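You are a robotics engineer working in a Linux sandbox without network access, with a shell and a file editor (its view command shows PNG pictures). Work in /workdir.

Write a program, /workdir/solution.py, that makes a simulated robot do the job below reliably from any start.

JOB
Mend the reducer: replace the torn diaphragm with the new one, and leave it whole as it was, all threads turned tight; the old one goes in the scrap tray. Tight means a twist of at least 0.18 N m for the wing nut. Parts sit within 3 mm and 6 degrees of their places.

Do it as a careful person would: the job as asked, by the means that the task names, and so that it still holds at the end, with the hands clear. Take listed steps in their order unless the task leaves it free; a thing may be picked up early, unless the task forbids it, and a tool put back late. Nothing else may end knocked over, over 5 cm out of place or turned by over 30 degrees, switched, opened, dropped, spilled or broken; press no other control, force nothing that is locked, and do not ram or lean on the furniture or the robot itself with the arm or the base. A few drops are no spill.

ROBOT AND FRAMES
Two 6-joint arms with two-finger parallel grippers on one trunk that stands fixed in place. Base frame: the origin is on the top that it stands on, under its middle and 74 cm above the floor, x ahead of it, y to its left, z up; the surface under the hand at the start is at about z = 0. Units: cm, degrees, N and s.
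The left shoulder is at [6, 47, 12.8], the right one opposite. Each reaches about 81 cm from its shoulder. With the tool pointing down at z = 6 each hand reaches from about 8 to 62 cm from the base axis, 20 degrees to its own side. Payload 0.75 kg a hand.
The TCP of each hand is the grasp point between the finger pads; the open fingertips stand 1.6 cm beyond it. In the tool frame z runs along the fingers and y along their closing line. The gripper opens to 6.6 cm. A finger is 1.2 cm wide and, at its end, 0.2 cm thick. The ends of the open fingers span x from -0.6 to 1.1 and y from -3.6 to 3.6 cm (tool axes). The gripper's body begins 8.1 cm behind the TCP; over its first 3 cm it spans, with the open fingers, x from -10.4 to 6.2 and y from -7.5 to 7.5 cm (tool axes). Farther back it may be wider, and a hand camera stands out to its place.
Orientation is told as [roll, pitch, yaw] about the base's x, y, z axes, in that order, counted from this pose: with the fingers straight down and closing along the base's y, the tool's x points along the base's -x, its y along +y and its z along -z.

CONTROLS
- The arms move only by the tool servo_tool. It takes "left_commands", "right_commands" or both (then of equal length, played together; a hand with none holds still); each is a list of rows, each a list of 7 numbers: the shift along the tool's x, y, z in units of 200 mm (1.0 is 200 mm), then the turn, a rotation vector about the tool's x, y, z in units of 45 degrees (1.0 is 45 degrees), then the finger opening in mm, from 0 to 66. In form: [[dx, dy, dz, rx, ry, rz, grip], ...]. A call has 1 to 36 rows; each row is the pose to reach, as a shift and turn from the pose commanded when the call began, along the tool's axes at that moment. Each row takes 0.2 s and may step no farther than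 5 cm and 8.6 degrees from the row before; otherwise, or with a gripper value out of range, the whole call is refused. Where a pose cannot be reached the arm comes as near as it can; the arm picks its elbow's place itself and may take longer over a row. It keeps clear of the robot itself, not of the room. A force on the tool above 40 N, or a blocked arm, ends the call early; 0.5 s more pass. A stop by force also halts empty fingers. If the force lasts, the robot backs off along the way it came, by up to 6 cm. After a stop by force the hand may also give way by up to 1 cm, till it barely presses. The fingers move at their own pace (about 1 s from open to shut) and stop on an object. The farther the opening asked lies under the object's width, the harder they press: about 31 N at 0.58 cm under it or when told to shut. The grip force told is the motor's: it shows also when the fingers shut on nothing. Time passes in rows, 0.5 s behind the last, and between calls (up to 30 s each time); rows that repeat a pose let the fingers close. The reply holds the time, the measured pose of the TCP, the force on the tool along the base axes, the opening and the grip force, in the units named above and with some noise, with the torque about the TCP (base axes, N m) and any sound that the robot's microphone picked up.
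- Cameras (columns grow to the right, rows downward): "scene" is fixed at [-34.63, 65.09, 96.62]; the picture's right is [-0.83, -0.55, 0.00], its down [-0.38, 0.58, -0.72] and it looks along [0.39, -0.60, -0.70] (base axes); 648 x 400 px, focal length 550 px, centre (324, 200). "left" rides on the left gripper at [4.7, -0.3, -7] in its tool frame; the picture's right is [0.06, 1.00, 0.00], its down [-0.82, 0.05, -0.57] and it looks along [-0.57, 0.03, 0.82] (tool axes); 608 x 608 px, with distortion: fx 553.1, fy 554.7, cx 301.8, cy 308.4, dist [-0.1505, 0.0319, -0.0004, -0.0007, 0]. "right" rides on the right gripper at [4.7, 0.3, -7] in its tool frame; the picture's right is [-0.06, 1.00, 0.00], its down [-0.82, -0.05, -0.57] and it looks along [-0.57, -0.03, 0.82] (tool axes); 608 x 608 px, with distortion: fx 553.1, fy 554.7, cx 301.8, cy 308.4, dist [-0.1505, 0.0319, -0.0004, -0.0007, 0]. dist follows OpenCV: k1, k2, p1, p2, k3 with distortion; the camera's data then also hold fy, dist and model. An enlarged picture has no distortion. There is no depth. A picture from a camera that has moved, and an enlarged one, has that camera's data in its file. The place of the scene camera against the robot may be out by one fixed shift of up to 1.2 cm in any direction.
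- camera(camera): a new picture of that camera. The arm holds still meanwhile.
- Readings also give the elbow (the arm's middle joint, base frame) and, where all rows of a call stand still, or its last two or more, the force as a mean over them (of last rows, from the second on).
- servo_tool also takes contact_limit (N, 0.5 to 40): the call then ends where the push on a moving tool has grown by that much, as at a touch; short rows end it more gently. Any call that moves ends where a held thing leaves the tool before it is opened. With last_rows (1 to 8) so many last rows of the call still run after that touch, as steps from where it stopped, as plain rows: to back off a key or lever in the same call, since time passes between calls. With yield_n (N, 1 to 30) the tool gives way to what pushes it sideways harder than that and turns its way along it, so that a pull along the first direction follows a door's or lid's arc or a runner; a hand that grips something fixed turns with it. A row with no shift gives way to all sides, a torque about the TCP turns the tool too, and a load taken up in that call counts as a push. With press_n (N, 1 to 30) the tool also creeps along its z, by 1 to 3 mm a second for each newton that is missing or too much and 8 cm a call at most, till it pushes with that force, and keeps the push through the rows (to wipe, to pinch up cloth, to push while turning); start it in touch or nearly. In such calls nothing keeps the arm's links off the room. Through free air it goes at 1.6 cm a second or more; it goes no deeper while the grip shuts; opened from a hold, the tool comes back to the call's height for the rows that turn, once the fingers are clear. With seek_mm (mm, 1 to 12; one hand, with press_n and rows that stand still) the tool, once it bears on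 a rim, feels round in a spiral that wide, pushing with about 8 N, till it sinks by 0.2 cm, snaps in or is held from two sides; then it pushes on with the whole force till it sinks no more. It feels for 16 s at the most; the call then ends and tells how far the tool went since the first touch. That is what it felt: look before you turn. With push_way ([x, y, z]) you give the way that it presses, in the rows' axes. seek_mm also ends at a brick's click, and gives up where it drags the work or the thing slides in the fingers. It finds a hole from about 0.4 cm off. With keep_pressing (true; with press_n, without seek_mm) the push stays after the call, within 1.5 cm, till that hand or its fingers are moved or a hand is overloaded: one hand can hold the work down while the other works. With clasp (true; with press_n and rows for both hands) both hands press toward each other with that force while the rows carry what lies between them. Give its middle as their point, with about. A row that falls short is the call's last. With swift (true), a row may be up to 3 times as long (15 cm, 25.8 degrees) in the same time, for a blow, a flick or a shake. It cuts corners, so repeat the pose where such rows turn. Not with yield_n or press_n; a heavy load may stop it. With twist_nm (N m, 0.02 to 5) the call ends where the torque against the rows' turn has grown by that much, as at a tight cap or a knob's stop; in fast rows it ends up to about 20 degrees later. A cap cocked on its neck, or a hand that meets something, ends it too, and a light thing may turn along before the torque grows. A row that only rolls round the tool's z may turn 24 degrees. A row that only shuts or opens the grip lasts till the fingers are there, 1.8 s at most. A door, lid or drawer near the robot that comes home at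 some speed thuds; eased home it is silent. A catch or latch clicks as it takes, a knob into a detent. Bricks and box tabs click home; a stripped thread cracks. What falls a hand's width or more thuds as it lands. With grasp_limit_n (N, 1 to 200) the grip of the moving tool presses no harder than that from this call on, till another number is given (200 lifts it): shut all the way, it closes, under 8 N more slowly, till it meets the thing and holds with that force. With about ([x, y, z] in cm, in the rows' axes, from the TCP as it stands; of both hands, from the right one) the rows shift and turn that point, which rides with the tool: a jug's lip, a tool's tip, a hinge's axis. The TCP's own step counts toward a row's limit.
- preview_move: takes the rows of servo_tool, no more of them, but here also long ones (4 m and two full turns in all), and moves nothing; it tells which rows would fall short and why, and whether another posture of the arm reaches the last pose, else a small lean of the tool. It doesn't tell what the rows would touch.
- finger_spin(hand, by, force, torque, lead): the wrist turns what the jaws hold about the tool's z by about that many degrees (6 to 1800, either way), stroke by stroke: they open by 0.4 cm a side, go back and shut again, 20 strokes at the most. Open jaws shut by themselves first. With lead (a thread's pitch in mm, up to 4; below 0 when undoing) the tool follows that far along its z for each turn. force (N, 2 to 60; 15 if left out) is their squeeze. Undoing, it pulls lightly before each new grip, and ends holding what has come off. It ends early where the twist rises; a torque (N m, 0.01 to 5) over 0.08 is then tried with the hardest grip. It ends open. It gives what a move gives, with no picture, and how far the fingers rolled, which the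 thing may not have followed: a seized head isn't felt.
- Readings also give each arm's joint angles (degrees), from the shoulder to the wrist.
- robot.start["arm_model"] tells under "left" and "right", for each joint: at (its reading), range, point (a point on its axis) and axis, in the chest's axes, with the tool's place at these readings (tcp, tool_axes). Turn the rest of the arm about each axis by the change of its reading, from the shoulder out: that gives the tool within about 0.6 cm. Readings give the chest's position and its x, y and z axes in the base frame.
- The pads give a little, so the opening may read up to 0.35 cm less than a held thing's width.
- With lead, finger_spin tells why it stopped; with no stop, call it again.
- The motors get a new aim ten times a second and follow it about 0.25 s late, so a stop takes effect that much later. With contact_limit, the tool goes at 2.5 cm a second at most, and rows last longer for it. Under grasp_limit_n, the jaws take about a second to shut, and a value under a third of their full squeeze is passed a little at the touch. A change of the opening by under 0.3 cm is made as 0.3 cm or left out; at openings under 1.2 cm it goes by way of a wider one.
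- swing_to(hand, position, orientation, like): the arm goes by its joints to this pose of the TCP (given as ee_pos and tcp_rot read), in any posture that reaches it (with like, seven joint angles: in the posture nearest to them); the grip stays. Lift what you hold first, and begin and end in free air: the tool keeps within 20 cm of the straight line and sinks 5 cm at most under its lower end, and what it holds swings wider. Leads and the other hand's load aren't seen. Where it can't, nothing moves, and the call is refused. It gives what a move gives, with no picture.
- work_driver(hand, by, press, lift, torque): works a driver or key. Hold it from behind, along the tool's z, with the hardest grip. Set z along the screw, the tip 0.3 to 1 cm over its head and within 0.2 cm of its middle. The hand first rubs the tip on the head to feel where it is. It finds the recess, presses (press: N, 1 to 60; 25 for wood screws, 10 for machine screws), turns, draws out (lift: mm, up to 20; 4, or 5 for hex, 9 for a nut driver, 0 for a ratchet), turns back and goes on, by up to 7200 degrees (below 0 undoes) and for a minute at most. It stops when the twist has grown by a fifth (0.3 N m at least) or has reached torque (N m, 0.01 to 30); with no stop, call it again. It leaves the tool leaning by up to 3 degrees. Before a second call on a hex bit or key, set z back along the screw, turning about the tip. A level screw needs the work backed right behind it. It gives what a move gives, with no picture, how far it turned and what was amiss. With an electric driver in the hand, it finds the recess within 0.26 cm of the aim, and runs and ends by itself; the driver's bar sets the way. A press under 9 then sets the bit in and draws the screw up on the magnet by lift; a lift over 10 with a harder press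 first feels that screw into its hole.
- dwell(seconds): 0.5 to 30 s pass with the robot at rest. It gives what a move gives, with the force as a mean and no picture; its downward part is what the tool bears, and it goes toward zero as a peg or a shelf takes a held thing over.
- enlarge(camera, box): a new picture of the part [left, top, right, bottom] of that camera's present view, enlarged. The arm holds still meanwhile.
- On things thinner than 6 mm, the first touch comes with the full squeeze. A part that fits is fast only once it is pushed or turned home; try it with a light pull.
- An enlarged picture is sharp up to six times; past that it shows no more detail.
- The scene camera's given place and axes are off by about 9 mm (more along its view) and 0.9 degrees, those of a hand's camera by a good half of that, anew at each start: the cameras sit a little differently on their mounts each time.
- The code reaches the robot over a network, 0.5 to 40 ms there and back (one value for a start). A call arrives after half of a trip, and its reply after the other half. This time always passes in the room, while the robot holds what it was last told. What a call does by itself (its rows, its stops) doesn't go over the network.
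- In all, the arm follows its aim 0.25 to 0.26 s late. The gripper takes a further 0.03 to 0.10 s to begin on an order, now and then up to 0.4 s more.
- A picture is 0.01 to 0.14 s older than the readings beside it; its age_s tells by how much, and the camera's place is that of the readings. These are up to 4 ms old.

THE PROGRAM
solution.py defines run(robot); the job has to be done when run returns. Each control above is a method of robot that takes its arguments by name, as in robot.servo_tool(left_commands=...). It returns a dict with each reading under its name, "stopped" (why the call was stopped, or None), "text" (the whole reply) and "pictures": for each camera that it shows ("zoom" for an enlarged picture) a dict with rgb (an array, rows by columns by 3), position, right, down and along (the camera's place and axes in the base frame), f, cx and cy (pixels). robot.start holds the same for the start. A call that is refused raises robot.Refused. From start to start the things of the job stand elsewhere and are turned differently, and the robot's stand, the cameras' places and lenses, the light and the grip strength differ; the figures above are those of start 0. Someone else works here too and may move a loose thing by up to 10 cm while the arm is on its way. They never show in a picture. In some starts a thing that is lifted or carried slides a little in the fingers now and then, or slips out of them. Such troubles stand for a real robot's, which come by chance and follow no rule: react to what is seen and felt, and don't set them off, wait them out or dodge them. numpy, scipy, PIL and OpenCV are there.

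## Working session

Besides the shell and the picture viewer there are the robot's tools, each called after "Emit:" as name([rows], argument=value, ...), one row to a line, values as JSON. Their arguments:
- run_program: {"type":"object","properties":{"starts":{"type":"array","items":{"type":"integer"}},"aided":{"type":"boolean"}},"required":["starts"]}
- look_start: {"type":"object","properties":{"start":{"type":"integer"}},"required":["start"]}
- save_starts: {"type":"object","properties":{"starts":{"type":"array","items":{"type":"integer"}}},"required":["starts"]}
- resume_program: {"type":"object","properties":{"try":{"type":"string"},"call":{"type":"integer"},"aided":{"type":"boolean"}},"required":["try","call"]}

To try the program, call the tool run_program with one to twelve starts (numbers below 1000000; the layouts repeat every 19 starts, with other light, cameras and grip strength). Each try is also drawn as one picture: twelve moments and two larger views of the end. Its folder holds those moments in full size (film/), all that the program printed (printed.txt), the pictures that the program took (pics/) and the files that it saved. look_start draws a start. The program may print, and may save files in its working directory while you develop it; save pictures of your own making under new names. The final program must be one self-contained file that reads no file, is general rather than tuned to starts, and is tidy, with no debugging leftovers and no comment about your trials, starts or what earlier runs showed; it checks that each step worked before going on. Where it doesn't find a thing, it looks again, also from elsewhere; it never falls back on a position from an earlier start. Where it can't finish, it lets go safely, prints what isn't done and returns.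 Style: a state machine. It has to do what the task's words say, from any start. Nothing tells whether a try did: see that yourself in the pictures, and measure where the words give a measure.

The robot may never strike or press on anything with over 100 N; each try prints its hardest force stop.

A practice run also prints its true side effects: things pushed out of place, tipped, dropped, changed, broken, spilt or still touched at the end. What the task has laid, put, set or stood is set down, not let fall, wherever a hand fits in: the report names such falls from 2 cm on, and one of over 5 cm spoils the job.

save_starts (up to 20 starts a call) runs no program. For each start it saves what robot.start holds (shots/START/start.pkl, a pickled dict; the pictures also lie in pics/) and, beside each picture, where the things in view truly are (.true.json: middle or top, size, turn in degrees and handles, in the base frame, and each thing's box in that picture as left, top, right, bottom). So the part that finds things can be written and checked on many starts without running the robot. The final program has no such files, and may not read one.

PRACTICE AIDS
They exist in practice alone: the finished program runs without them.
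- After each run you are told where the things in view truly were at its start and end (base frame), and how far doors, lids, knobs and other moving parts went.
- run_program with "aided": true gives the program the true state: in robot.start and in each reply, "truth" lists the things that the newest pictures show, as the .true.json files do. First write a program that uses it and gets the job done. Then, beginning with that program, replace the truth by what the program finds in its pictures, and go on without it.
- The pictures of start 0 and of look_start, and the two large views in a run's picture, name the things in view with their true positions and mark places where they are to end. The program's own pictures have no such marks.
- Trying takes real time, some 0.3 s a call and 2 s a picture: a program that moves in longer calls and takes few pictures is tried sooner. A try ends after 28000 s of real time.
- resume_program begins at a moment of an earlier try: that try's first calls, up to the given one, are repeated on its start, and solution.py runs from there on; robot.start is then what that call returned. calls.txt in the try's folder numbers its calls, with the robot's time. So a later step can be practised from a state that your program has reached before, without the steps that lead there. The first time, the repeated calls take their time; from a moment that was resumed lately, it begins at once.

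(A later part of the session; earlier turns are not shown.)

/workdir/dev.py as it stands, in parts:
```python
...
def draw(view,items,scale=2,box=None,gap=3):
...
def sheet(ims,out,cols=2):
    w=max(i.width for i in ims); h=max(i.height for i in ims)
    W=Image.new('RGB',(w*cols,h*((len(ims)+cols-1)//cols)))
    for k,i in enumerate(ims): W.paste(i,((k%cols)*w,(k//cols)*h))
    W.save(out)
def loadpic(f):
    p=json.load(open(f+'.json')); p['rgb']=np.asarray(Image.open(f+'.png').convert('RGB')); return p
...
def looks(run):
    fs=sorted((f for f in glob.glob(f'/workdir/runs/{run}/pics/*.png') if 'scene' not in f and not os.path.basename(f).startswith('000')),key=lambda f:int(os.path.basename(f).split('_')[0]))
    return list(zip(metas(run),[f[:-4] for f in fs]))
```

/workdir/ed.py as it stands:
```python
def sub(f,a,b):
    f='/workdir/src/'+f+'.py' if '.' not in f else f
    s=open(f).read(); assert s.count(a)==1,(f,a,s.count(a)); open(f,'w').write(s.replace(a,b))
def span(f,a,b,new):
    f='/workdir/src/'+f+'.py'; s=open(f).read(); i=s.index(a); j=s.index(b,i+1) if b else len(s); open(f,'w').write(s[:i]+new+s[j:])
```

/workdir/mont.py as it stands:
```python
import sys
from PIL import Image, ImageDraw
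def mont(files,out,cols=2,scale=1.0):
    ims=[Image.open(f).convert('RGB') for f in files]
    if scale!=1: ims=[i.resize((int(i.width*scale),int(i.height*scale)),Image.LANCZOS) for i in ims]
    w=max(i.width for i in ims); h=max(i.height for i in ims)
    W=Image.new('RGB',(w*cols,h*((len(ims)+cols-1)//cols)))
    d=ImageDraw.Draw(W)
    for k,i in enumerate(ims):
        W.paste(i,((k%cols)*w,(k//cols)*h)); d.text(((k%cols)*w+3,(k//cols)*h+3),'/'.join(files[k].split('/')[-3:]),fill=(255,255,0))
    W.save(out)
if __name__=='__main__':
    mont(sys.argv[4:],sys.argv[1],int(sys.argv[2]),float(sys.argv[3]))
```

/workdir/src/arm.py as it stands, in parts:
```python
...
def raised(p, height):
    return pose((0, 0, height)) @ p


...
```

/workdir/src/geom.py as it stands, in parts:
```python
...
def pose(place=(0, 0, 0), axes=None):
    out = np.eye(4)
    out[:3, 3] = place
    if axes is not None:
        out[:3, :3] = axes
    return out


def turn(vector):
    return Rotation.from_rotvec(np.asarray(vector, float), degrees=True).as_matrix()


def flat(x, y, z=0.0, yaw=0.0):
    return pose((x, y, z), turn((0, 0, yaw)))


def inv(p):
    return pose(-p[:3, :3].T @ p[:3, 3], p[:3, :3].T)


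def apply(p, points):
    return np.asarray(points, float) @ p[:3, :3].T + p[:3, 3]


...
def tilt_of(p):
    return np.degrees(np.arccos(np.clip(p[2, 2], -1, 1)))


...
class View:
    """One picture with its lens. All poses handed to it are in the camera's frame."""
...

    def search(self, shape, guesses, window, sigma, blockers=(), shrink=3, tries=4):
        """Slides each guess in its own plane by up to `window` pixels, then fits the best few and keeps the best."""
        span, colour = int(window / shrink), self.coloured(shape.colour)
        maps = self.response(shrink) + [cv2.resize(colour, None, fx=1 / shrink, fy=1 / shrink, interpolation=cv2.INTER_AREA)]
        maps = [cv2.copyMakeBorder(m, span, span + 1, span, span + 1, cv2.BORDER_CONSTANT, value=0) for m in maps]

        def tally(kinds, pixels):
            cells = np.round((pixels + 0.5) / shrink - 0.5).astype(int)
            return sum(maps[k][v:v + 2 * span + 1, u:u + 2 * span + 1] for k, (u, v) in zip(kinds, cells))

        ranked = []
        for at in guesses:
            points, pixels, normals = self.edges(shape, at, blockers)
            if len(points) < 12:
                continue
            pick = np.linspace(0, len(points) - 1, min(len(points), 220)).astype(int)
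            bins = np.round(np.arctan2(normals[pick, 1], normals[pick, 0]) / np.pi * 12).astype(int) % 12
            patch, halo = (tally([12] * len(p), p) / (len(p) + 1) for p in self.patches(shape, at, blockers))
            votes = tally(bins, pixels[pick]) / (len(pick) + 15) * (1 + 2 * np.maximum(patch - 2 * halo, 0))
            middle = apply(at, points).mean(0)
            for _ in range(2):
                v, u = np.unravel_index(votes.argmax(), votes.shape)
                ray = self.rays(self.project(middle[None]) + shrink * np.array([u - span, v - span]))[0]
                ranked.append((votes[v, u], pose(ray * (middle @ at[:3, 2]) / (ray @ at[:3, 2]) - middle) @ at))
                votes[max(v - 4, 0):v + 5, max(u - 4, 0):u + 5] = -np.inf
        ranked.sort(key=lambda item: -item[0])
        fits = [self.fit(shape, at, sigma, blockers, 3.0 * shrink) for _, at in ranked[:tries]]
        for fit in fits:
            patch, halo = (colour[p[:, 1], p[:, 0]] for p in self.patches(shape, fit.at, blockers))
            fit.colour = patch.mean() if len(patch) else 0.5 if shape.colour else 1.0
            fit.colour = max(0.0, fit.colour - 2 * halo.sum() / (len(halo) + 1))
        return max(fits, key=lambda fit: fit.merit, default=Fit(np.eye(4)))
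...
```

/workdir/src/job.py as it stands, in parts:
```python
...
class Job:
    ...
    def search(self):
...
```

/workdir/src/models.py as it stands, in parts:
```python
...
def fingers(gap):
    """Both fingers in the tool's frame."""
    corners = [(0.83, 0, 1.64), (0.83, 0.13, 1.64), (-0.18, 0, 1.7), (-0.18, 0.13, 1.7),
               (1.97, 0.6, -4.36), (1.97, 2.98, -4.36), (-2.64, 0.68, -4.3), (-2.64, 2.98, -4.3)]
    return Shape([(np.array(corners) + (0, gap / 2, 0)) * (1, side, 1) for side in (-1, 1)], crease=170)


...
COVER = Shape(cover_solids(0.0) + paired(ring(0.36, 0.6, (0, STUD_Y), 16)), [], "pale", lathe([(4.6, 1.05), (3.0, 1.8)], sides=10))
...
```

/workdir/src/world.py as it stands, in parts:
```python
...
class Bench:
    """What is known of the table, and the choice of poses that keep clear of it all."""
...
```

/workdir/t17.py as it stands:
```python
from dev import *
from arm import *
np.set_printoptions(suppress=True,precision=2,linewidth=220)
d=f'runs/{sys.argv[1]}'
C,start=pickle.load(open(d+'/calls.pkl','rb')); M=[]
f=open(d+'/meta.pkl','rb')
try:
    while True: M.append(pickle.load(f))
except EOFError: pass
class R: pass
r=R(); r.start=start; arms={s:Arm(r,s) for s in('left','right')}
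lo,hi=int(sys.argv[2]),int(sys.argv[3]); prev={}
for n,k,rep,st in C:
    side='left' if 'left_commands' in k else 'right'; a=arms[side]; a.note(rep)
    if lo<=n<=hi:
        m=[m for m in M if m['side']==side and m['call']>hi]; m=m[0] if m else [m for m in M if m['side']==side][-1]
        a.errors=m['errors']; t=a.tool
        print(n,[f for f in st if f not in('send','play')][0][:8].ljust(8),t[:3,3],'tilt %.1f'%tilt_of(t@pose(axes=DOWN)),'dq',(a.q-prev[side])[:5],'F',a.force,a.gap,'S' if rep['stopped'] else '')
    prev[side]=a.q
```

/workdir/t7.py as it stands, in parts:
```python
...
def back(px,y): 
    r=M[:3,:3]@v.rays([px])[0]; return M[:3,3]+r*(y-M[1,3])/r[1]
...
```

Emit:
run_program(starts=[34,201,202,204,207,208,213,215,216,218,219,220])

```text
start 34: the program ran to its end; ended at 1144 s after 654 calls; force stops 0; side effects: none; picture: runs/037_start34/film.png
truly, at the start (base frame, cm): new diaphragm middle [13.1, 19.7, 1.1], turned -45.0 degrees; reducer cover middle [29.5, 9.0, 7.1], turned -90.0 degrees; wing nut middle [29.5, 15.6, 6.5], turned -90.0 degrees; wing nut middle [29.5, 2.4, 6.5], turned -90.0 degrees; scrap top [29.5, -22.0, 0.4], turned -90.0 degrees; leaflet middle [54.6, 16.1, 13.3], turned -88.0 degrees; scrap tray middle [29.5, -22.0, 1.4], turned -90.0 degrees
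truly, at the end (base frame, cm): reducer cover middle [29.5, 9.0, 7.1], turned -90.0 degrees; wing nut middle [29.5, 15.6, 6.5], turned -165.0 degrees; wing nut middle [29.5, 2.4, 6.5], turned 176.0 degrees; torn diaphragm middle [29.6, -21.9, 1.5], turned -111.0 degrees; scrap top [29.5, -22.0, 0.4], turned -90.0 degrees; scrap tray middle [29.5, -22.0, 1.4], turned -90.0 degrees
The reducer is mended.

start 201: the program ran to its end; ended at 1206 s after 653 calls; force stops 0; side effects: none; picture: runs/037_start201/film.png
truly, at the start (base frame, cm): new diaphragm middle [24.8, 20.5, 1.1], turned 86.0 degrees; reducer cover middle [14.5, 4.0, 7.1], turned -90.0 degrees; wing nut middle [14.5, 10.6, 6.5], turned -90.0 degrees; wing nut middle [14.5, -2.6, 6.5], turned -90.0 degrees; scrap top [14.5, -27.0, 0.4], turned -90.0 degrees; leaflet middle [46.7, 5.8, 13.3], turned -84.0 degrees; scrap tray middle [14.5, -27.0, 1.4], turned -90.0 degrees
truly, at the end (base frame, cm): reducer cover middle [14.4, 4.0, 7.1], turned -90.0 degrees; wing nut middle [14.5, 10.6, 6.5], turned -8.0 degrees; wing nut middle [14.5, -2.6, 6.5], turned -97.0 degrees; torn diaphragm middle [14.5, -26.8, 1.5], turned -134.0 degrees; scrap top [14.5, -27.0, 0.4], turned -90.0 degrees; scrap tray middle [14.5, -27.0, 1.4], turned -90.0 degrees
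The reducer is mended.

start 202: the program ran to its end; ended at 1184 s after 661 calls; force stops 0; side effects: none; picture: runs/037_start202/film.png
truly, at the start (base frame, cm): new diaphragm middle [13.7, 29.5, 1.1], turned 57.0 degrees; reducer cover middle [14.5, 14.0, 7.1], turned -90.0 degrees; wing nut middle [14.5, 20.6, 6.5], turned -90.0 degrees; wing nut middle [14.5, 7.4, 6.5], turned -90.0 degrees; scrap top [14.5, -17.0, 0.4], turned -90.0 degrees; white spirit bottle middle [52.0, 73.0, 12.2], turned -100.0 degrees; scrap tray middle [14.5, -17.0, 1.4], turned -90.0 degrees; leaflet middle [40.1, 3.9, 13.3], turned -79.0 degrees
truly, at the end (base frame, cm): reducer cover middle [14.6, 14.1, 7.1], turned -90.0 degrees; wing nut middle [14.5, 20.6, 6.5], turned 151.0 degrees; wing nut middle [14.5, 7.4, 6.5], turned -72.0 degrees; torn diaphragm middle [14.6, -16.9, 1.5], turned -96.0 degrees; scrap top [14.5, -17.0, 0.4], turned -90.0 degrees; scrap tray middle [14.5, -17.0, 1.4], turned -90.0 degrees
Trouble in the step 'put the torn diaphragm in the scrap tray': the torn diaphragm slipped out of the fingers
The reducer is mended.

start 204: the program ran to its end; ended at 1259 s after 694 calls; force stops 0; side effects: none; picture: runs/037_start204/film.png
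truly, at the start (base frame, cm): new diaphragm middle [16.0, 19.6, 1.1], turned -42.0 degrees; reducer cover middle [14.5, 4.0, 7.1], turned -90.0 degrees; wing nut middle [14.5, 10.6, 6.5], turned -90.0 degrees; wing nut middle [14.5, -2.6, 6.5], turned -90.0 degrees; scrap top [14.5, -27.0, 0.4], turned -90.0 degrees; leaflet middle [36.6, 13.5, 13.3], turned -87.0 degrees; scrap tray middle [14.5, -27.0, 1.4], turned -90.0 degrees
truly, at the end (base frame, cm): reducer cover middle [14.5, 4.0, 7.1], turned -91.0 degrees; wing nut middle [14.5, 10.6, 6.5], turned -21.0 degrees; wing nut middle [14.5, -2.6, 6.5], turned -107.0 degrees; torn diaphragm middle [14.5, -27.3, 1.5], turned -59.0 degrees; scrap top [14.5, -27.0, 0.4], turned -90.0 degrees; scrap tray middle [14.5, -27.0, 1.4], turned -90.0 degrees; leaflet middle [36.6, 13.5, 13.3], turned -87.0 degrees
The reducer is mended.

start 207: the program ran to its end; ended at 1221 s after 676 calls; force stops 0; side effects: none; picture: runs/037_start207/film.png
truly, at the start (base frame, cm): new diaphragm middle [7.3, 24.4, 1.1], turned -42.0 degrees; reducer cover middle [14.5, 4.0, 7.1], turned -90.0 degrees; wing nut middle [14.5, 10.6, 6.5], turned -90.0 degrees; wing nut middle [14.5, -2.6, 6.5], turned -90.0 degrees; scrap top [14.5, -27.0, 0.4], turned -90.0 degrees; leaflet middle [38.1, 14.8, 13.3], turned -81.0 degrees; scrap tray middle [14.5, -27.0, 1.4], turned -90.0 degrees
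truly, at the end (base frame, cm): reducer cover middle [14.5, 4.0, 7.1], turned -90.0 degrees; wing nut middle [14.5, 10.6, 6.5], turned -6.0 degrees; wing nut middle [14.5, -2.6, 6.5], turned -93.0 degrees; torn diaphragm middle [14.6, -27.0, 1.5], turned -58.0 degrees; scrap top [14.5, -27.0, 0.4], turned -90.0 degrees; white spirit bottle middle [52.0, 63.0, 12.2], turned -100.0 degrees; scrap tray middle [14.5, -27.0, 1.4], turned -90.0 degrees; leaflet middle [38.1, 14.8, 13.3], turned -81.0 degrees
The reducer is mended.

start 208: the program ran to its end; ended at 1139 s after 648 calls; force stops 0; side effects: none; picture: runs/037_start208/film.png
truly, at the start (base frame, cm): new diaphragm middle [15.0, 24.3, 1.1], turned 11.0 degrees; reducer cover middle [19.5, 9.0, 7.1], turned -90.0 degrees; wing nut middle [19.5, 15.6, 6.5], turned -90.0 degrees; wing nut middle [19.5, 2.4, 6.5], turned -90.0 degrees; scrap top [19.5, -22.0, 0.4], turned -90.0 degrees; leaflet middle [44.5, 7.0, 13.3], turned -87.0 degrees; scrap tray middle [19.5, -22.0, 1.4], turned -90.0 degrees
truly, at the end (base frame, cm): reducer cover middle [19.6, 8.9, 7.1], turned -90.0 degrees; wing nut middle [19.5, 15.6, 6.5], turned 118.0 degrees; wing nut middle [19.5, 2.4, 6.5], turned -69.0 degrees; torn diaphragm middle [19.3, -21.7, 1.5], turned -119.0 degrees; scrap top [19.5, -22.0, 0.4], turned -90.0 degrees; scrap tray middle [19.5, -22.0, 1.4], turned -90.0 degrees
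The reducer is mended.

start 213: the program ran to its end; ended at 1111 s after 634 calls; force stops 0; side effects: none; picture: runs/037_start213/film.png
truly, at the start (base frame, cm): new diaphragm middle [11.9, 25.6, 1.1], turned -103.0 degrees; reducer cover middle [29.5, 9.0, 7.1], turned -90.0 degrees; wing nut middle [29.5, 15.6, 6.5], turned -90.0 degrees; wing nut middle [29.5, 2.4, 6.5], turned -90.0 degrees; scrap top [29.5, -22.0, 0.4], turned -90.0 degrees; leaflet middle [51.6, 3.3, 13.3], turned -99.0 degrees; scrap tray middle [29.5, -22.0, 1.4], turned -90.0 degrees
truly, at the end (base frame, cm): reducer cover middle [29.4, 9.1, 7.1], turned -90.0 degrees; wing nut middle [29.5, 15.6, 6.5], turned -165.0 degrees; wing nut middle [29.5, 2.4, 6.5], turned 124.0 degrees; torn diaphragm middle [29.5, -22.0, 1.5], turned -110.0 degrees; scrap top [29.5, -22.0, 0.4], turned -90.0 degrees; scrap tray middle [29.5, -22.0, 1.4], turned -90.0 degrees
The reducer is mended.

start 215: the program ran to its end; ended at 1129 s after 638 calls; force stops 0; side effects: none; picture: runs/037_start215/film.png
truly, at the start (base frame, cm): new diaphragm middle [15.1, 29.3, 1.1], turned -70.0 degrees; reducer cover middle [14.5, 9.0, 7.1], turned -90.0 degrees; wing nut middle [14.5, 15.6, 6.5], turned -90.0 degrees; wing nut middle [14.5, 2.4, 6.5], turned -90.0 degrees; scrap top [14.5, -22.0, 0.4], turned -90.0 degrees; leaflet middle [35.1, 20.7, 13.3], turned -90.0 degrees; scrap tray middle [14.5, -22.0, 1.4], turned -90.0 degrees; white spirit bottle middle [52.0, 68.0, 12.2], turned -100.0 degrees
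truly, at the end (base frame, cm): reducer cover middle [14.5, 8.9, 7.1], turned -89.0 degrees; wing nut middle [14.5, 15.6, 6.5], turned -49.0 degrees; wing nut middle [14.5, 2.4, 6.5], turned 153.0 degrees; torn diaphragm middle [14.5, -21.7, 1.5], turned -131.0 degrees; scrap top [14.5, -22.0, 0.4], turned -90.0 degrees; lid middle [52.0, 68.0, 23.6], turned -100.0 degrees; leaflet middle [35.1, 20.7, 13.3], turned -90.0 degrees; white spirit bottle middle [52.0, 68.0, 12.2], turned -100.0 degrees; scrap tray middle [14.5, -22.0, 1.4], turned -90.0 degrees
The reducer is mended.

start 216: the program ran to its end; ended at 1234 s after 684 calls; force stops 0; side effects: none; picture: runs/037_start216/film.png
truly, at the start (base frame, cm): new diaphragm middle [15.2, 23.0, 1.1], turned 162.0 degrees; reducer cover middle [14.5, 4.0, 7.1], turned -90.0 degrees; wing nut middle [14.5, 10.6, 6.5], turned -90.0 degrees; wing nut middle [14.5, -2.6, 6.5], turned -90.0 degrees; scrap top [14.5, -27.0, 0.4], turned -90.0 degrees; leaflet middle [46.3, 9.2, 13.3], turned -96.0 degrees; scrap tray middle [14.5, -27.0, 1.4], turned -90.0 degrees
truly, at the end (base frame, cm): reducer cover middle [14.5, 3.9, 7.1], turned -90.0 degrees; wing nut middle [14.5, 10.6, 6.5], turned -6.0 degrees; wing nut middle [14.5, -2.6, 6.5], turned -99.0 degrees; torn diaphragm middle [14.5, -26.9, 1.5], turned -59.0 degrees; scrap top [14.5, -27.0, 0.4], turned -90.0 degrees; scrap tray middle [14.5, -27.0, 1.4], turned -90.0 degrees
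The reducer is mended.

start 218: the program ran to its end; ended at 1223 s after 672 calls; force stops 0; side effects: none; picture: runs/037_start218/film.png
truly, at the start (base frame, cm): new diaphragm middle [7.3, 22.7, 1.1], turned 133.0 degrees; reducer cover middle [19.5, 4.0, 7.1], turned -90.0 degrees; wing nut middle [19.5, 10.6, 6.5], turned -90.0 degrees; wing nut middle [19.5, -2.6, 6.5], turned -90.0 degrees; scrap top [19.5, -27.0, 0.4], turned -90.0 degrees; leaflet middle [38.3, -5.7, 13.3], turned -91.0 degrees; scrap tray middle [19.5, -27.0, 1.4], turned -90.0 degrees
truly, at the end (base frame, cm): reducer cover middle [19.5, 4.0, 7.1], turned -90.0 degrees; wing nut middle [19.5, 10.6, 6.5], turned -21.0 degrees; wing nut middle [19.5, -2.6, 6.5], turned -99.0 degrees; torn diaphragm middle [19.5, -27.1, 1.5], turned -139.0 degrees; scrap top [19.5, -27.0, 0.4], turned -90.0 degrees; scrap tray middle [19.5, -27.0, 1.4], turned -90.0 degrees
The reducer is mended.

start 219: the program ran to its end; ended at 1194 s after 657 calls; force stops 0; side effects: none; picture: runs/037_start219/film.png
truly, at the start (base frame, cm): new diaphragm middle [6.6, 29.2, 1.1], turned -64.0 degrees; reducer cover middle [24.5, 4.0, 7.1], turned -90.0 degrees; wing nut middle [24.5, 10.6, 6.5], turned -90.0 degrees; wing nut middle [24.5, -2.6, 6.5], turned -90.0 degrees; scrap top [24.5, -27.0, 0.4], turned -90.0 degrees; leaflet middle [50.2, 12.3, 13.3], turned -85.0 degrees; scrap tray middle [24.5, -27.0, 1.4], turned -90.0 degrees
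truly, at the end (base frame, cm): reducer cover middle [24.5, 4.1, 7.1], turned -90.0 degrees; wing nut middle [24.5, 10.6, 6.5], turned -176.0 degrees; wing nut middle [24.5, -2.6, 6.5], turned -40.0 degrees; torn diaphragm middle [24.5, -27.0, 1.5], turned -143.0 degrees; scrap top [24.5, -27.0, 0.4], turned -90.0 degrees; scrap tray middle [24.5, -27.0, 1.4], turned -90.0 degrees
The reducer is mended.

start 220: the program ran to its end; ended at 904 s after 410 calls; force stops 0; side effects: none; picture: runs/037_start220/film.png
truly, at the start (base frame, cm): new diaphragm middle [24.8, 20.5, 1.1], turned 86.0 degrees; reducer cover middle [14.5, 4.0, 7.1], turned -90.0 degrees; wing nut middle [14.5, 10.6, 6.5], turned -90.0 degrees; wing nut middle [14.5, -2.6, 6.5], turned -90.0 degrees; scrap top [14.5, -27.0, 0.4], turned -90.0 degrees; leaflet middle [46.7, 5.8, 13.3], turned -84.0 degrees; scrap tray middle [14.5, -27.0, 1.4], turned -90.0 degrees
truly, at the end (base frame, cm): new diaphragm middle [24.8, 20.5, 1.1], turned 86.0 degrees; reducer cover middle [18.2, 14.1, 5.1], turned -70.0 degrees; wing nut middle [1.6, 14.5, 0.9], turned -43.0 degrees; wing nut middle [24.0, -12.7, 0.9], turned -140.0 degrees; torn diaphragm middle [14.5, 4.0, 5.7], turned -90.0 degrees; scrap top [14.5, -27.0, 0.4], turned -90.0 degrees; white spirit bottle middle [52.0, 63.0, 12.2], turned -100.0 degrees; scrap tray middle [14.5, -27.0, 1.4], turned -90.0 degrees
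Trouble in the step 'lift off the cover': the cover slipped out of the fingers
Trouble in the step 'find the loose things': the cover isn't found anywhere
Trouble in the step 'find the loose things': the cover isn't found anywhere
Trouble in the step 'find the loose things': the cover isn't found anywhere
Trouble in the step 'find the loose things': the cover isn't found anywhere
Trouble in the step 'find the loose things': the cover isn't found anywhere
Trouble in the step 'find the loose things': the cover isn't found anywhere
Not done: lift off the cover; put the torn diaphragm in the scrap tray; seat the new diaphragm; put the cover back; put the wing nuts on their studs; run the wing nuts down; turn the wing nuts tight
```

```bash
cd /workdir; grep -n "LIFT_COVER" -A24 runs/037_start220/log.txt | cut -c1-190 | head -40; grep -n "SCRAP_TORN" -A16 runs/037_start202/log.txt | cut -c1-190 | head -30; ls runs/037_start220/film | head -20
```

```text
68:[28 c247] ===== LIFT_COVER
69-[28 c252] spot cover 0.71/429/c0.9 [14.42  4.49  5.01 -0.08 -0.02 -0.54]
70-[29 c254] spot cover 0.58/545/c0.7 [14.44  4.48  5.   -0.01 -0.03 -0.57]
71-[30 c265] hold cover 0.69/542/c0.8 [ 0.15  0.01 -4.42  0.1  -0.6   0.12] 3.15
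72-[31 c267] STOPPED stopped in row 7 (left hand): the held thing left the tool; the commanded pose is now the measured one
73-[31 c267] TROUBLE the cover slipped out of the fingers
74-[31 c267] ===== RECOVER
75-[31 c267] ===== SEARCH
76-[31 c269] spot cover 0.11/418/c0.2 [18.87 14.8  -0.   -0.    0.   33.2 ]
77-[32 c271] spot cover 0.55/46/c0.5 [14.51  4.38 -0.    0.   -0.   91.96]
78-[33 c273] spot cover 0.35/31/c0.5 [13.13  5.9   0.   -0.   -0.   28.93]
79-[34 c276] spot cover 0.34/26/c0.5 [ 10.59   1.33  -0.     0.01   0.   164.67]
80-[35 c278] scan 0.00/0/c0.5 0.0 [41.36 21.71  0.   -0.   -0.   60.  ]
81-[36 c279] scan 0.42/26/c1.0 0.27 [11.74 -2.12 -0.    0.01 -0.   14.73]
82-[37 c280] scan 0.27/92/c0.8 0.24 [19.88 21.8  -0.   -0.01  0.   77.26]
83-[38 c282] scan 0.52/13/c1.0 0.24 [40.85 14.6   0.   -0.   -0.   14.85]
84-[39 c284] scan 0.45/33/c0.7 0.3076347 [14.84 25.49 -0.   -0.    0.   33.07]
85-[40 c286] scan 0.40/31/c0.6 0.2524502 [ 9.77 -1.72  0.    0.    0.   32.7 ]
86-[41 c288] scan 0.23/28/c1.0 0.15 [ -8.81  10.25   0.     0.     0.   119.73]
87-[42 c288] TROUBLE the cover isn't found anywhere
88-[42 c288] ===== RECOVER
89-[42 c288] ===== SEARCH
90-[42 c291] spot cover 0.23/321/c0.5 [16.39 12.92 -0.   -0.01  0.01  7.78]
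91-[43 c293] spot cover 0.54/20/c0.5 [10.55  1.46 -0.    0.    0.01 -3.29]
92-[44 c296] spot cover 0.32/23/c0.5 [ 14.67   2.85   0.    -0.01  -0.01 103.27]
74:[32 c280] ===== SCRAP_TORN
75-[32 c283] spot scrap tray 0.86/610/c1.0 [ 14.25 -16.67   0.05  -0.51   0.08  -0.88]
76-[33 c285] spot torn diaphragm 0.78/399/c0.9 [14.85 14.4   4.59  0.09 -0.09 -3.2 ]
77-[34 c287] spot torn diaphragm 0.63/472/c1.0 [14.86 14.43  4.64  0.23 -0.16 -2.58]
78-[35 c296] STOPPED stopped in row 9 (right hand): the held thing left the tool; the commanded pose is now the measured one
79-[35 c296] TROUBLE the torn diaphragm slipped out of the fingers
80-[35 c296] ===== RECOVER
81-[35 c299] ===== SEARCH
82-[35 c304] spot torn diaphragm 0.72/413/c0.9 [14.86 14.38  4.59  0.1  -0.05 -3.47]
83:[36 c304] ===== SCRAP_TORN
84-[36 c308] spot scrap tray 0.86/616/c1.0 [ 14.28 -16.67   0.08  -0.41   0.07  -0.89]
85-[37 c310] spot torn diaphragm 0.81/393/c1.0 [14.84 14.45  4.59  0.09 -0.04 -4.28]
86-[38 c312] spot torn diaphragm 0.69/476/c1.0 [14.89 14.47  4.61  0.03 -0.   -3.54]
87-[39 c323] hold torn diaphragm 0.72/602/c0.9 [ -0.06  -0.    -2.28  -9.05   9.75 -85.35] 1.17
88-[40 c327] hold torn diaphragm 0.72/599/c0.9 [ -0.06  -0.    -2.28  -8.71   9.73 -83.89] 1.17
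89-[41 c332] set down torn diaphragm 0.03 [-1.5 -4.  18.1]
90-[41 c337] spot scrap tray 0.83/614/c0.8 [ 14.24 -16.59   0.08  -0.34  -0.18  -1.1 ]
91-[42 c339] spot torn diaphragm 0.84/406/c1.0 [ 14.31 -16.56   0.38  -0.05   0.01 -10.18]
92-[43 c339] ===== SEAT_NEW
93-[43 c343] spot new diaphragm 0.85/406/c1.0 [14.35 29.83 -0.01 -0.03 -0.05  0.93]
94-[44 c345] spot new diaphragm 0.89/487/c1.0 [14.33 29.85  0.01  0.03 -0.06 -0.41]
95-[45 c356] hold new diaphragm 0.79/591/c1.0 [ -0.02   0.01  -2.58   0.55  -0.08 108.51] 1.14
96-[46 c360] hold new diaphragm 0.78/589/c1.0 [ -0.02   0.01  -2.58   0.56  -0.23 109.22] 1.14
97-[47 c360] sight left 0.73/340/c0.2 [ 0.01  0.01 -0.02 -0.11  0.03  0.03]
98-[48 c365] above [ 0.03  0.02  0.75  0.04 -0.23 35.08] [ 0.7 -1.8  3. ]
99-[48 c367] entry 0.02 [-0.    0.04  0.17 -0.19 -0.27 35.12] [ 0.5 -2.2  2.8]
00_0s.png
01_38s.png
02_80s.png
03_129s.png
04_181s.png
05_254s.png
06_353s.png
07_490s.png
08_618s.png
09_740s.png
10_822s.png
11_904s.png
```

View /workdir/runs/037_start220/film.png

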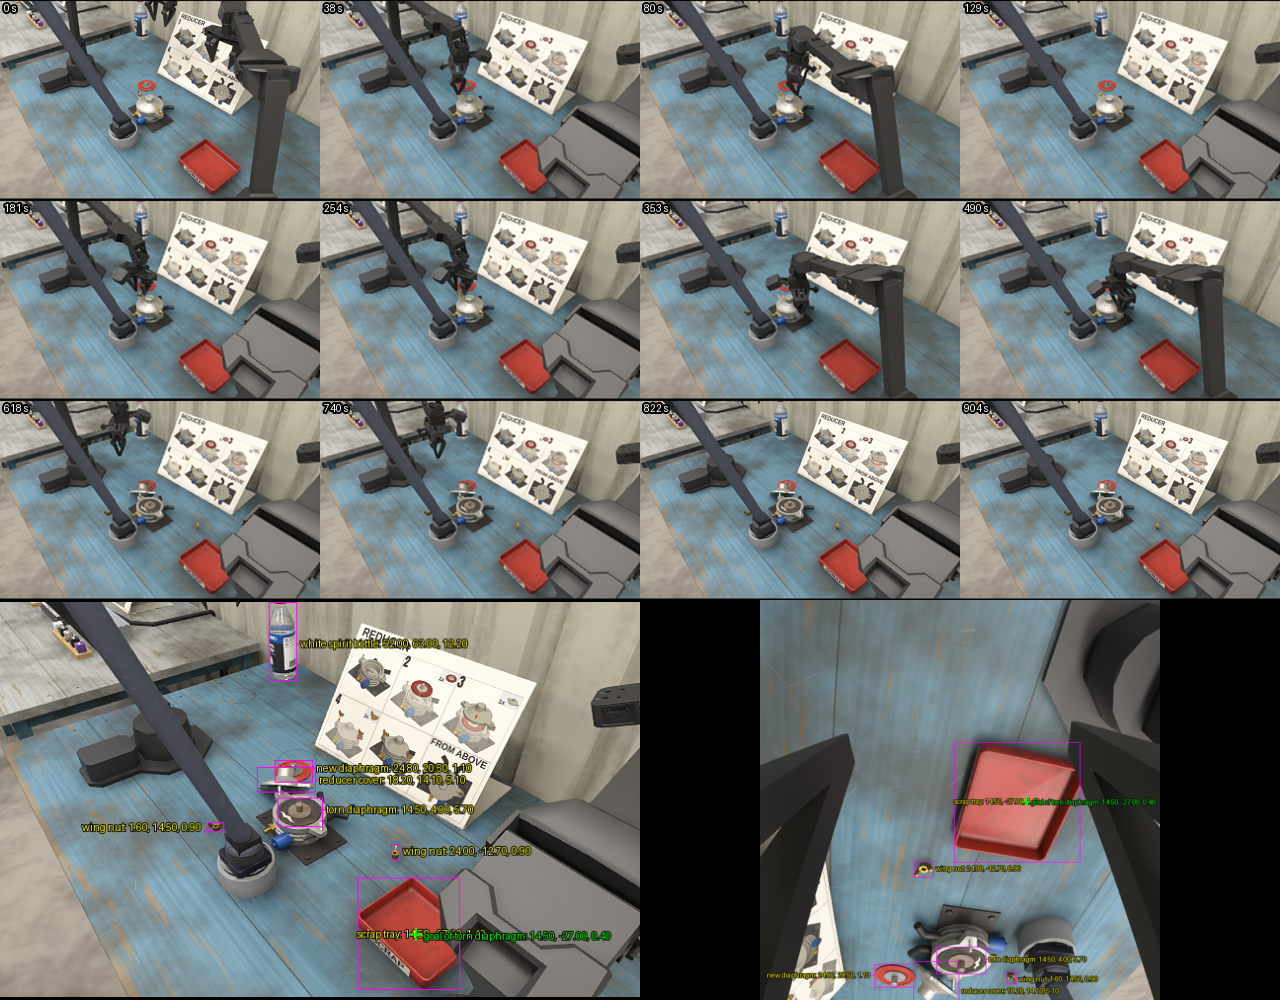

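```bash
cd /workdir && python3 mont.py tmp/m.png 4 0.75 runs/037_start220/d03{1,2,3,4,6,7}_*.jpg runs/037_start220/d04{2,3}_*.jpg; python3 t17.py 037_start220 262 269;  python3 t17.py 037_start202 294 297
```

```text
262 relax    [14.37  4.54  9.41] tilt 0.8 dq [-0.03  0.    0.    0.1   0.01] F [-0.34  1.85 -0.79] 5.38 
263 set_grip [14.34  4.52  9.42] tilt 0.8 dq [ 0.01  0.   -0.02  0.05 -0.  ] F [ 0.14 -0.64  0.28] 3.15 
264 move     [14.52  4.58 12.03] tilt 0.7 dq [ 0.22 -1.17 -3.46 -1.07  5.21] F [ 1.   1.4 -7.4] 3.15 
266 move     [14.51  4.55 14.14] tilt 0.9 dq [ 0.01 -0.79 -2.94  0.01  3.87] F [-0.2  0.7 -7. ] 3.15 
267 move     [20.48 16.04 14.34] tilt 0.3 dq [-13.97 -16.94  22.43   0.3   -6.06] F [ 0.2 -0.2 -0.2] 0.0 S
268 move     [14.52 15.98 15.22] tilt 0.2 dq [ 9.65 -4.3   3.24 -0.08  0.99] F [ 3.7 -8.5 -0.1] 6.59 
294 relax    [14.79 14.02  7.36] tilt 12.2 dq [-0.01 -0.03 -0.05 -0.    0.17] F [-0.31 -2.21 -0.14] 3.3 
295 set_grip [14.81 14.13  7.93] tilt 12.5 dq [ 0.   -0.02 -1.01  0.    0.71] F [ -2.41 -16.14  -0.46] 1.17 
296 move     [14.84 14.1  10.19] tilt 12.7 dq [-0.04 -0.12 -4.06 -0.    3.97] F [0.4 8.1 1.6] 0.0 S
297 relax    [14.84 14.1  10.17] tilt 12.7 dq [ 0.    0.01  0.01 -0.   -0.01] F [1.24 7.4  1.93] 0.0 
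```

View /workdir/tmp/m.png

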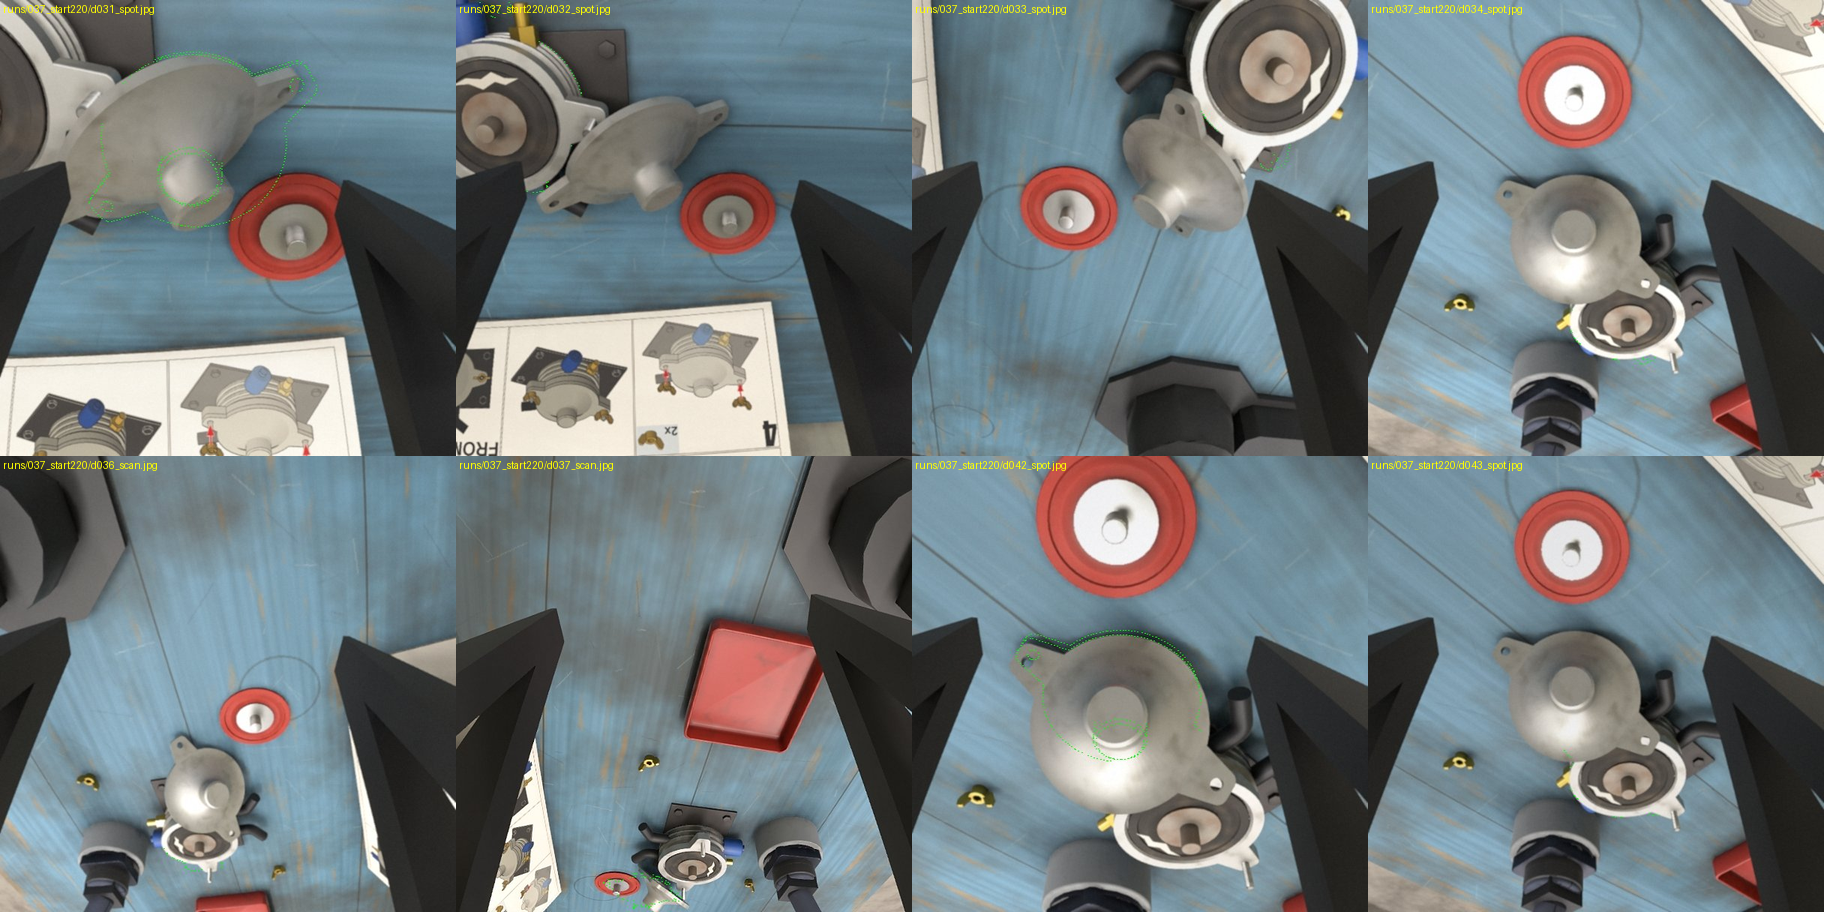

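```bash
cd /workdir && cat e6.py | head -40; python3 - <<'E'
import pickle,numpy as np
C,s=pickle.load(open('/workdir/runs/037_start220/calls.pkl','rb'))
print(s['arm_model']['left']['range'])
E
ls runs/037_start220/pics | sed -n 55,80p
```

```text
def run(robot):
    arms=[Arm(robot,'left'),Arm(robot,'right')]
    for a in arms:
        t=a.tool; way=a.base-t[:2,3]; way=way/norm(way)*min(12,norm(way)-20)
        print(a.move(pose((*way,31-t[2,3]))@t),end=' ')
    for a in arms:
        print(a.move(down(a.base[0]+20,a.base[1],31,-100*a.sign)),end=' ')
    out=[]
    r=robot.camera(camera='scene'); out.append(dict(pic=r['pictures']['scene'],truth=r.get('truth'),side='scene'))
    for a in arms:
        for yaw in (-100,-60,-140):
            if yaw!=-100: a.move(down(a.base[0]+20,a.base[1],31,yaw*a.sign))
            r=robot.camera(camera=a.side); out.append(dict(pic=r['pictures'][a.side],truth=r.get('truth'),side=a.side,q=a.q,gap=a.gap))
    import pickle
    pickle.dump(dict(start={k:v for k,v in robot.start.items() if k!='pictures'},looks=out),open('survey.pkl','wb'))
[[-175.0, 175.0], [-104.0, 70.0], [0.0, 0.0], [2.0, 178.0], [-175.0, 175.0], [-105.0, 126.0], [-175.0, 175.0]]
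173_left.json
173_left.png
189_right.json
189_right.png
275_right.json
275_right.png
279_right.json
279_right.png
293_left.json
293_left.png
295_left.json
295_left.png
307_left.json
307_left.png
311_left.json
311_left.png
313_left.json
313_left.png
315_left.json
315_left.png
319_left.json
319_left.png
321_scene.json
321_scene.png
322_left.json
322_left.png
```

```bash
cd /workdir && python3 - <<'E'
from ed import *
sub('geom','''    def search(self, shape, guesses, window, sigma, blockers=(), shrink=3, tries=4):
        """Slides each guess in its own plane by up to `window` pixels, then fits the best few and keeps the best."""
''','''    def search(self, shape, guesses, window, sigma, blockers=(), shrink=3, tries=4, up=None):
        """Slides each guess by up to `window` pixels, square to `up` or its own z; fits the best few and keeps the best."""
''')
sub('geom','''            middle = apply(at, points).mean(0)
''','''            middle, normal = apply(at, points).mean(0), at[:3, 2] if up is None else up
''')
sub('geom','''pose(ray * (middle @ at[:3, 2]) / (ray @ at[:3, 2]) - middle) @ at''','''pose(ray * (middle @ normal) / (ray @ normal) - middle) @ at''')
E
cat > t24.py <<'E'
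from dev import *
from job import *
import time
np.set_printoptions(suppress=True,precision=2,linewidth=220)
def tilted(thing,x,y):
    out=[]
    for tilt,floor in [(t,0) for t in (15,30,45,60,75)]+[(t,f) for t in (0,15,30) for f in (3,5,7) if t<30 or f<4]:
        for way in range(0,360,30 if tilt>15 else 60 if tilt else 360):
            for yaw in range(0,thing.period or 1,20):
                at=flat(x,y,0,way)@pose(axes=turn((0,tilt,0)))@flat(0,0,0,yaw)
                out.append(raised(at,floor-apply(at,thing.shape.corners)[:,2].min()))
    return out
if __name__=='__main__':
    b=Bench(); ims=[]
    red=flat(14.42,4.49,0,-0.5)
    for m,f in looks('037_start220'):
        if m['n'] not in (31,32,33,34,42,43): continue
        view=View(loadpic(f)); cam=m['tool']@m['mount']; back=inv(cam)
        t=time.time(); G=[back@g for g in tilted(b.cover,20.5,16)]
        bl=[(fingers(m['gap']),inv(m['mount']))]
        fit=view.search(COVER,G,10*550/min(g[2,3] for g in G),[2,2,2,12,12,12],bl,4,12,back[:3,2])
        at=cam@fit.at
        print(m['n'],len(G),'%.1fs'%(time.time()-t),'%.2f %.2f %d %.2f'%(fit.merit,fit.score,fit.count,fit.colour),apply(at,(0,0,2.1)),at[:3,2],tilt_of(at),flush=True)
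        ims.append(draw(view,[(COVER,fit.at)]+bl,0.7))
    sheet(ims,'tmp/m.png',3)
E
python3 t24.py
```

```text
31 783 3.5s 0.17 0.18 289 0.85 [32.22 13.94  7.14] [0.72 0.01 0.69] 46.25197196183585
32 783 2.5s 0.28 0.29 229 1.00 [34.74  7.95  5.61] [0.73 0.08 0.68] 47.44984390332953
33 783 2.5s 0.46 0.53 280 0.60 [18.27 14.55  5.05] [0.5 0.5 0.7] 45.43585631901769
34 783 2.5s 0.65 0.74 295 0.61 [18.22 14.68  5.04] [0.5 0.5 0.7] 45.22785292080995
42 783 3.5s 0.18 0.20 444 0.65 [17.34 14.14  5.89] [0.   0.13 0.99] 7.317861233666935
43 783 2.2s 0.64 0.74 298 0.60 [18.19 14.66  5.05] [0.5 0.5 0.7] 45.221073307829734
```

```bash
cd /workdir && cat > t25.py <<'E'
from t24 import *
b=Bench(); ims=[]
for m,f in looks('037_start220'):
    if m['n'] not in (31,32,33,34,42,43): continue
    view=View(loadpic(f)); cam=m['tool']@m['mount']; back=inv(cam)
    bl=[(fingers(m['gap']),inv(m['mount']))]
    for offs,win,shrink,tries in (([(0,0)],8,4,40),([(0,0)],8,6,40),([(-4,-4),(4,4),(4,-4),(-4,4)],4.5,4,40)):
        t=time.time(); G=[back@g for dx,dy in offs for g in tilted(b.cover,20.5+dx,16+dy)]
        fit=view.search(COVER,G,win*550/min(g[2,3] for g in G),[2,2,2,12,12,12],bl,shrink,tries,back[:3,2])
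        at=cam@fit.at
        print(m['n'],len(G),'%.1fs'%(time.time()-t),'%.2f %.2f %d %.2f'%(fit.merit,fit.score,fit.count,fit.colour),apply(at,(0,0,2.1)),at[:3,2],'%.0f'%tilt_of(at),flush=True)
    ims.append(draw(view,[(COVER,fit.at)]+bl,0.7))
sheet(ims,'tmp/m.png',3)
E
python3 t25.py
```

```text
31 783 3.6s 0.23 0.25 261 1.00 [33.51 11.05  5.81] [0.68 0.03 0.73] 43
31 783 3.2s 0.25 0.26 280 0.90 [32.13 13.64  6.77] [0.67 0.02 0.75] 42
31 3132 10.1s 0.54 0.58 268 1.00 [34.78 10.55  4.5 ] [0.63 0.06 0.77] 40
32 783 2.8s 0.41 0.45 164 1.00 [33.7  10.64  6.18] [0.69 0.06 0.72] 44
32 783 2.7s 0.55 0.58 230 1.00 [34.34  8.15  5.7 ] [0.7  0.07 0.71] 45
32 3132 8.3s 0.56 0.60 233 0.96 [33.77 10.88  6.  ] [0.7  0.07 0.71] 45
33 783 2.8s 0.46 0.53 280 0.60 [18.27 14.55  5.05] [0.5 0.5 0.7] 45
33 783 2.7s 0.43 0.51 266 0.57 [18.27 14.55  5.06] [0.5  0.51 0.7 ] 45
33 3132 8.5s 0.26 0.32 296 0.56 [18.21 14.43  5.25] [0.46 0.42 0.79] 38
34 783 2.9s 0.65 0.74 295 0.61 [18.22 14.68  5.04] [0.5 0.5 0.7] 45
34 783 2.8s 0.65 0.74 296 0.61 [18.22 14.68  5.04] [0.5 0.5 0.7] 45
34 3132 8.7s 0.66 0.75 297 0.61 [18.22 14.68  5.04] [0.5 0.5 0.7] 45
42 783 3.7s 0.56 0.63 374 0.61 [18.11 14.52  5.05] [0.5  0.47 0.73] 43
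42 783 3.4s 0.67 0.76 376 0.61 [18.14 14.64  5.01] [0.5  0.5  0.71] 45
42 3132 10.6s 0.55 0.62 372 0.61 [18.17 14.55  5.02] [0.51 0.47 0.71] 44
43 783 3.0s 0.64 0.74 298 0.60 [18.19 14.66  5.05] [0.5 0.5 0.7] 45
43 783 2.8s 0.64 0.73 302 0.60 [18.19 14.66  5.05] [0.5 0.5 0.7] 45
43 3132 8.8s 0.64 0.74 303 0.60 [18.19 14.66  5.06] [0.5 0.5 0.7] 45
```

```bash
cd /workdir && python3 - <<'E'
from dev import *
np.set_printoptions(suppress=True,precision=2,linewidth=220)
for m,f in looks('037_start220'):
    if 28<=m['n']<=44: print(m['n'],m['call'],f[-14:],np.array(m['pic']['position']),np.array(json.load(open(f+'.json'))['position']),m['tool'][:3,3],np.array(m['pic']['along']),(m['tool']@m['mount'])[:3,2])
E
```

```text
28 252 /pics/293_left [17.1  15.27 27.65] [17.1  15.27 27.65] [15.76 10.41 20.42] [-0.2  -0.56 -0.8 ] [-0.11 -0.56 -0.82]
29 254 /pics/295_left [10.25  4.17 20.39] [10.25  4.17 20.39] [14.4   4.36 12.61] [ 0.5   0.05 -0.87] [ 0.57  0.04 -0.82]
30 265 /pics/307_left [10.42  4.27 19.84] [10.42  4.27 19.84] [14.52  4.58 12.03] [ 0.49  0.06 -0.87] [ 0.57  0.05 -0.82]
31 269 /pics/311_left [10.07 15.97 23.  ] [10.07 15.97 23.  ] [14.52 15.98 15.22] [ 0.49  0.01 -0.87] [ 0.57  0.   -0.82]
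32 271 /pics/313_left [ 5.81 16.33 31.4 ] [ 5.81 16.33 31.4 ] [10.33 16.13 23.63] [ 0.49  0.01 -0.87] [ 0.57  0.01 -0.82]
33 273 /pics/315_left [24.85  2.07 30.68] [24.85  2.07 30.68] [23.21  6.29 23.37] [-0.22  0.55 -0.81] [-0.15  0.55 -0.82]
34 276 /pics/319_left [31.33 26.64 30.46] [31.33 26.64 30.46] [27.95 23.27 23.57] [-0.48 -0.44 -0.76] [-0.4  -0.41 -0.82]
36 279 /pics/322_left [26.24 51.06 37.86] [26.24 51.06 37.86] [25.33 47.08 30.97] [-0.14 -0.63 -0.76] [-0.1  -0.56 -0.82]
37 280 pics/323_right [ 27.28 -51.47  38.04] [ 27.28 -51.47  38.04] [ 26.03 -46.36  31.08] [-0.08  0.58 -0.81] [-0.11  0.56 -0.82]
38 282 /pics/325_left [23.42 50.62 38.09] [23.42 50.62 38.09] [25.35 46.89 31.18] [ 0.2  -0.61 -0.77] [ 0.24 -0.52 -0.82]
39 284 pics/327_right [ 24.26 -51.06  37.78] [ 24.26 -51.06  37.78] [ 25.85 -46.35  31.03] [ 0.26  0.53 -0.81] [ 0.23  0.53 -0.82]
40 286 /pics/329_left [29.07 49.72 37.92] [29.07 49.72 37.92] [25.67 47.18 31.03] [-0.44 -0.46 -0.77] [-0.41 -0.4  -0.82]
41 288 pics/331_right [ 29.58 -50.21  37.79] [ 29.58 -50.21  37.79] [ 25.78 -46.43  30.93] [-0.4   0.42 -0.82] [-0.42  0.4  -0.82]
42 291 /pics/334_left [28.53 23.81 22.3 ] [28.53 23.81 22.3 ] [25.02 20.46 15.38] [-0.48 -0.43 -0.77] [-0.41 -0.4  -0.82]
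43 293 /pics/336_left [31.41 26.25 30.1 ] [31.41 26.25 30.1 ] [27.97 22.93 23.23] [-0.48 -0.44 -0.76] [-0.4  -0.4  -0.82]
44 296 /pics/340_left [ 6.36 20.48 31.47] [ 6.36 20.48 31.47] [10.84 19.01 23.73] [ 0.47 -0.15 -0.87] [ 0.55 -0.15 -0.82]
```

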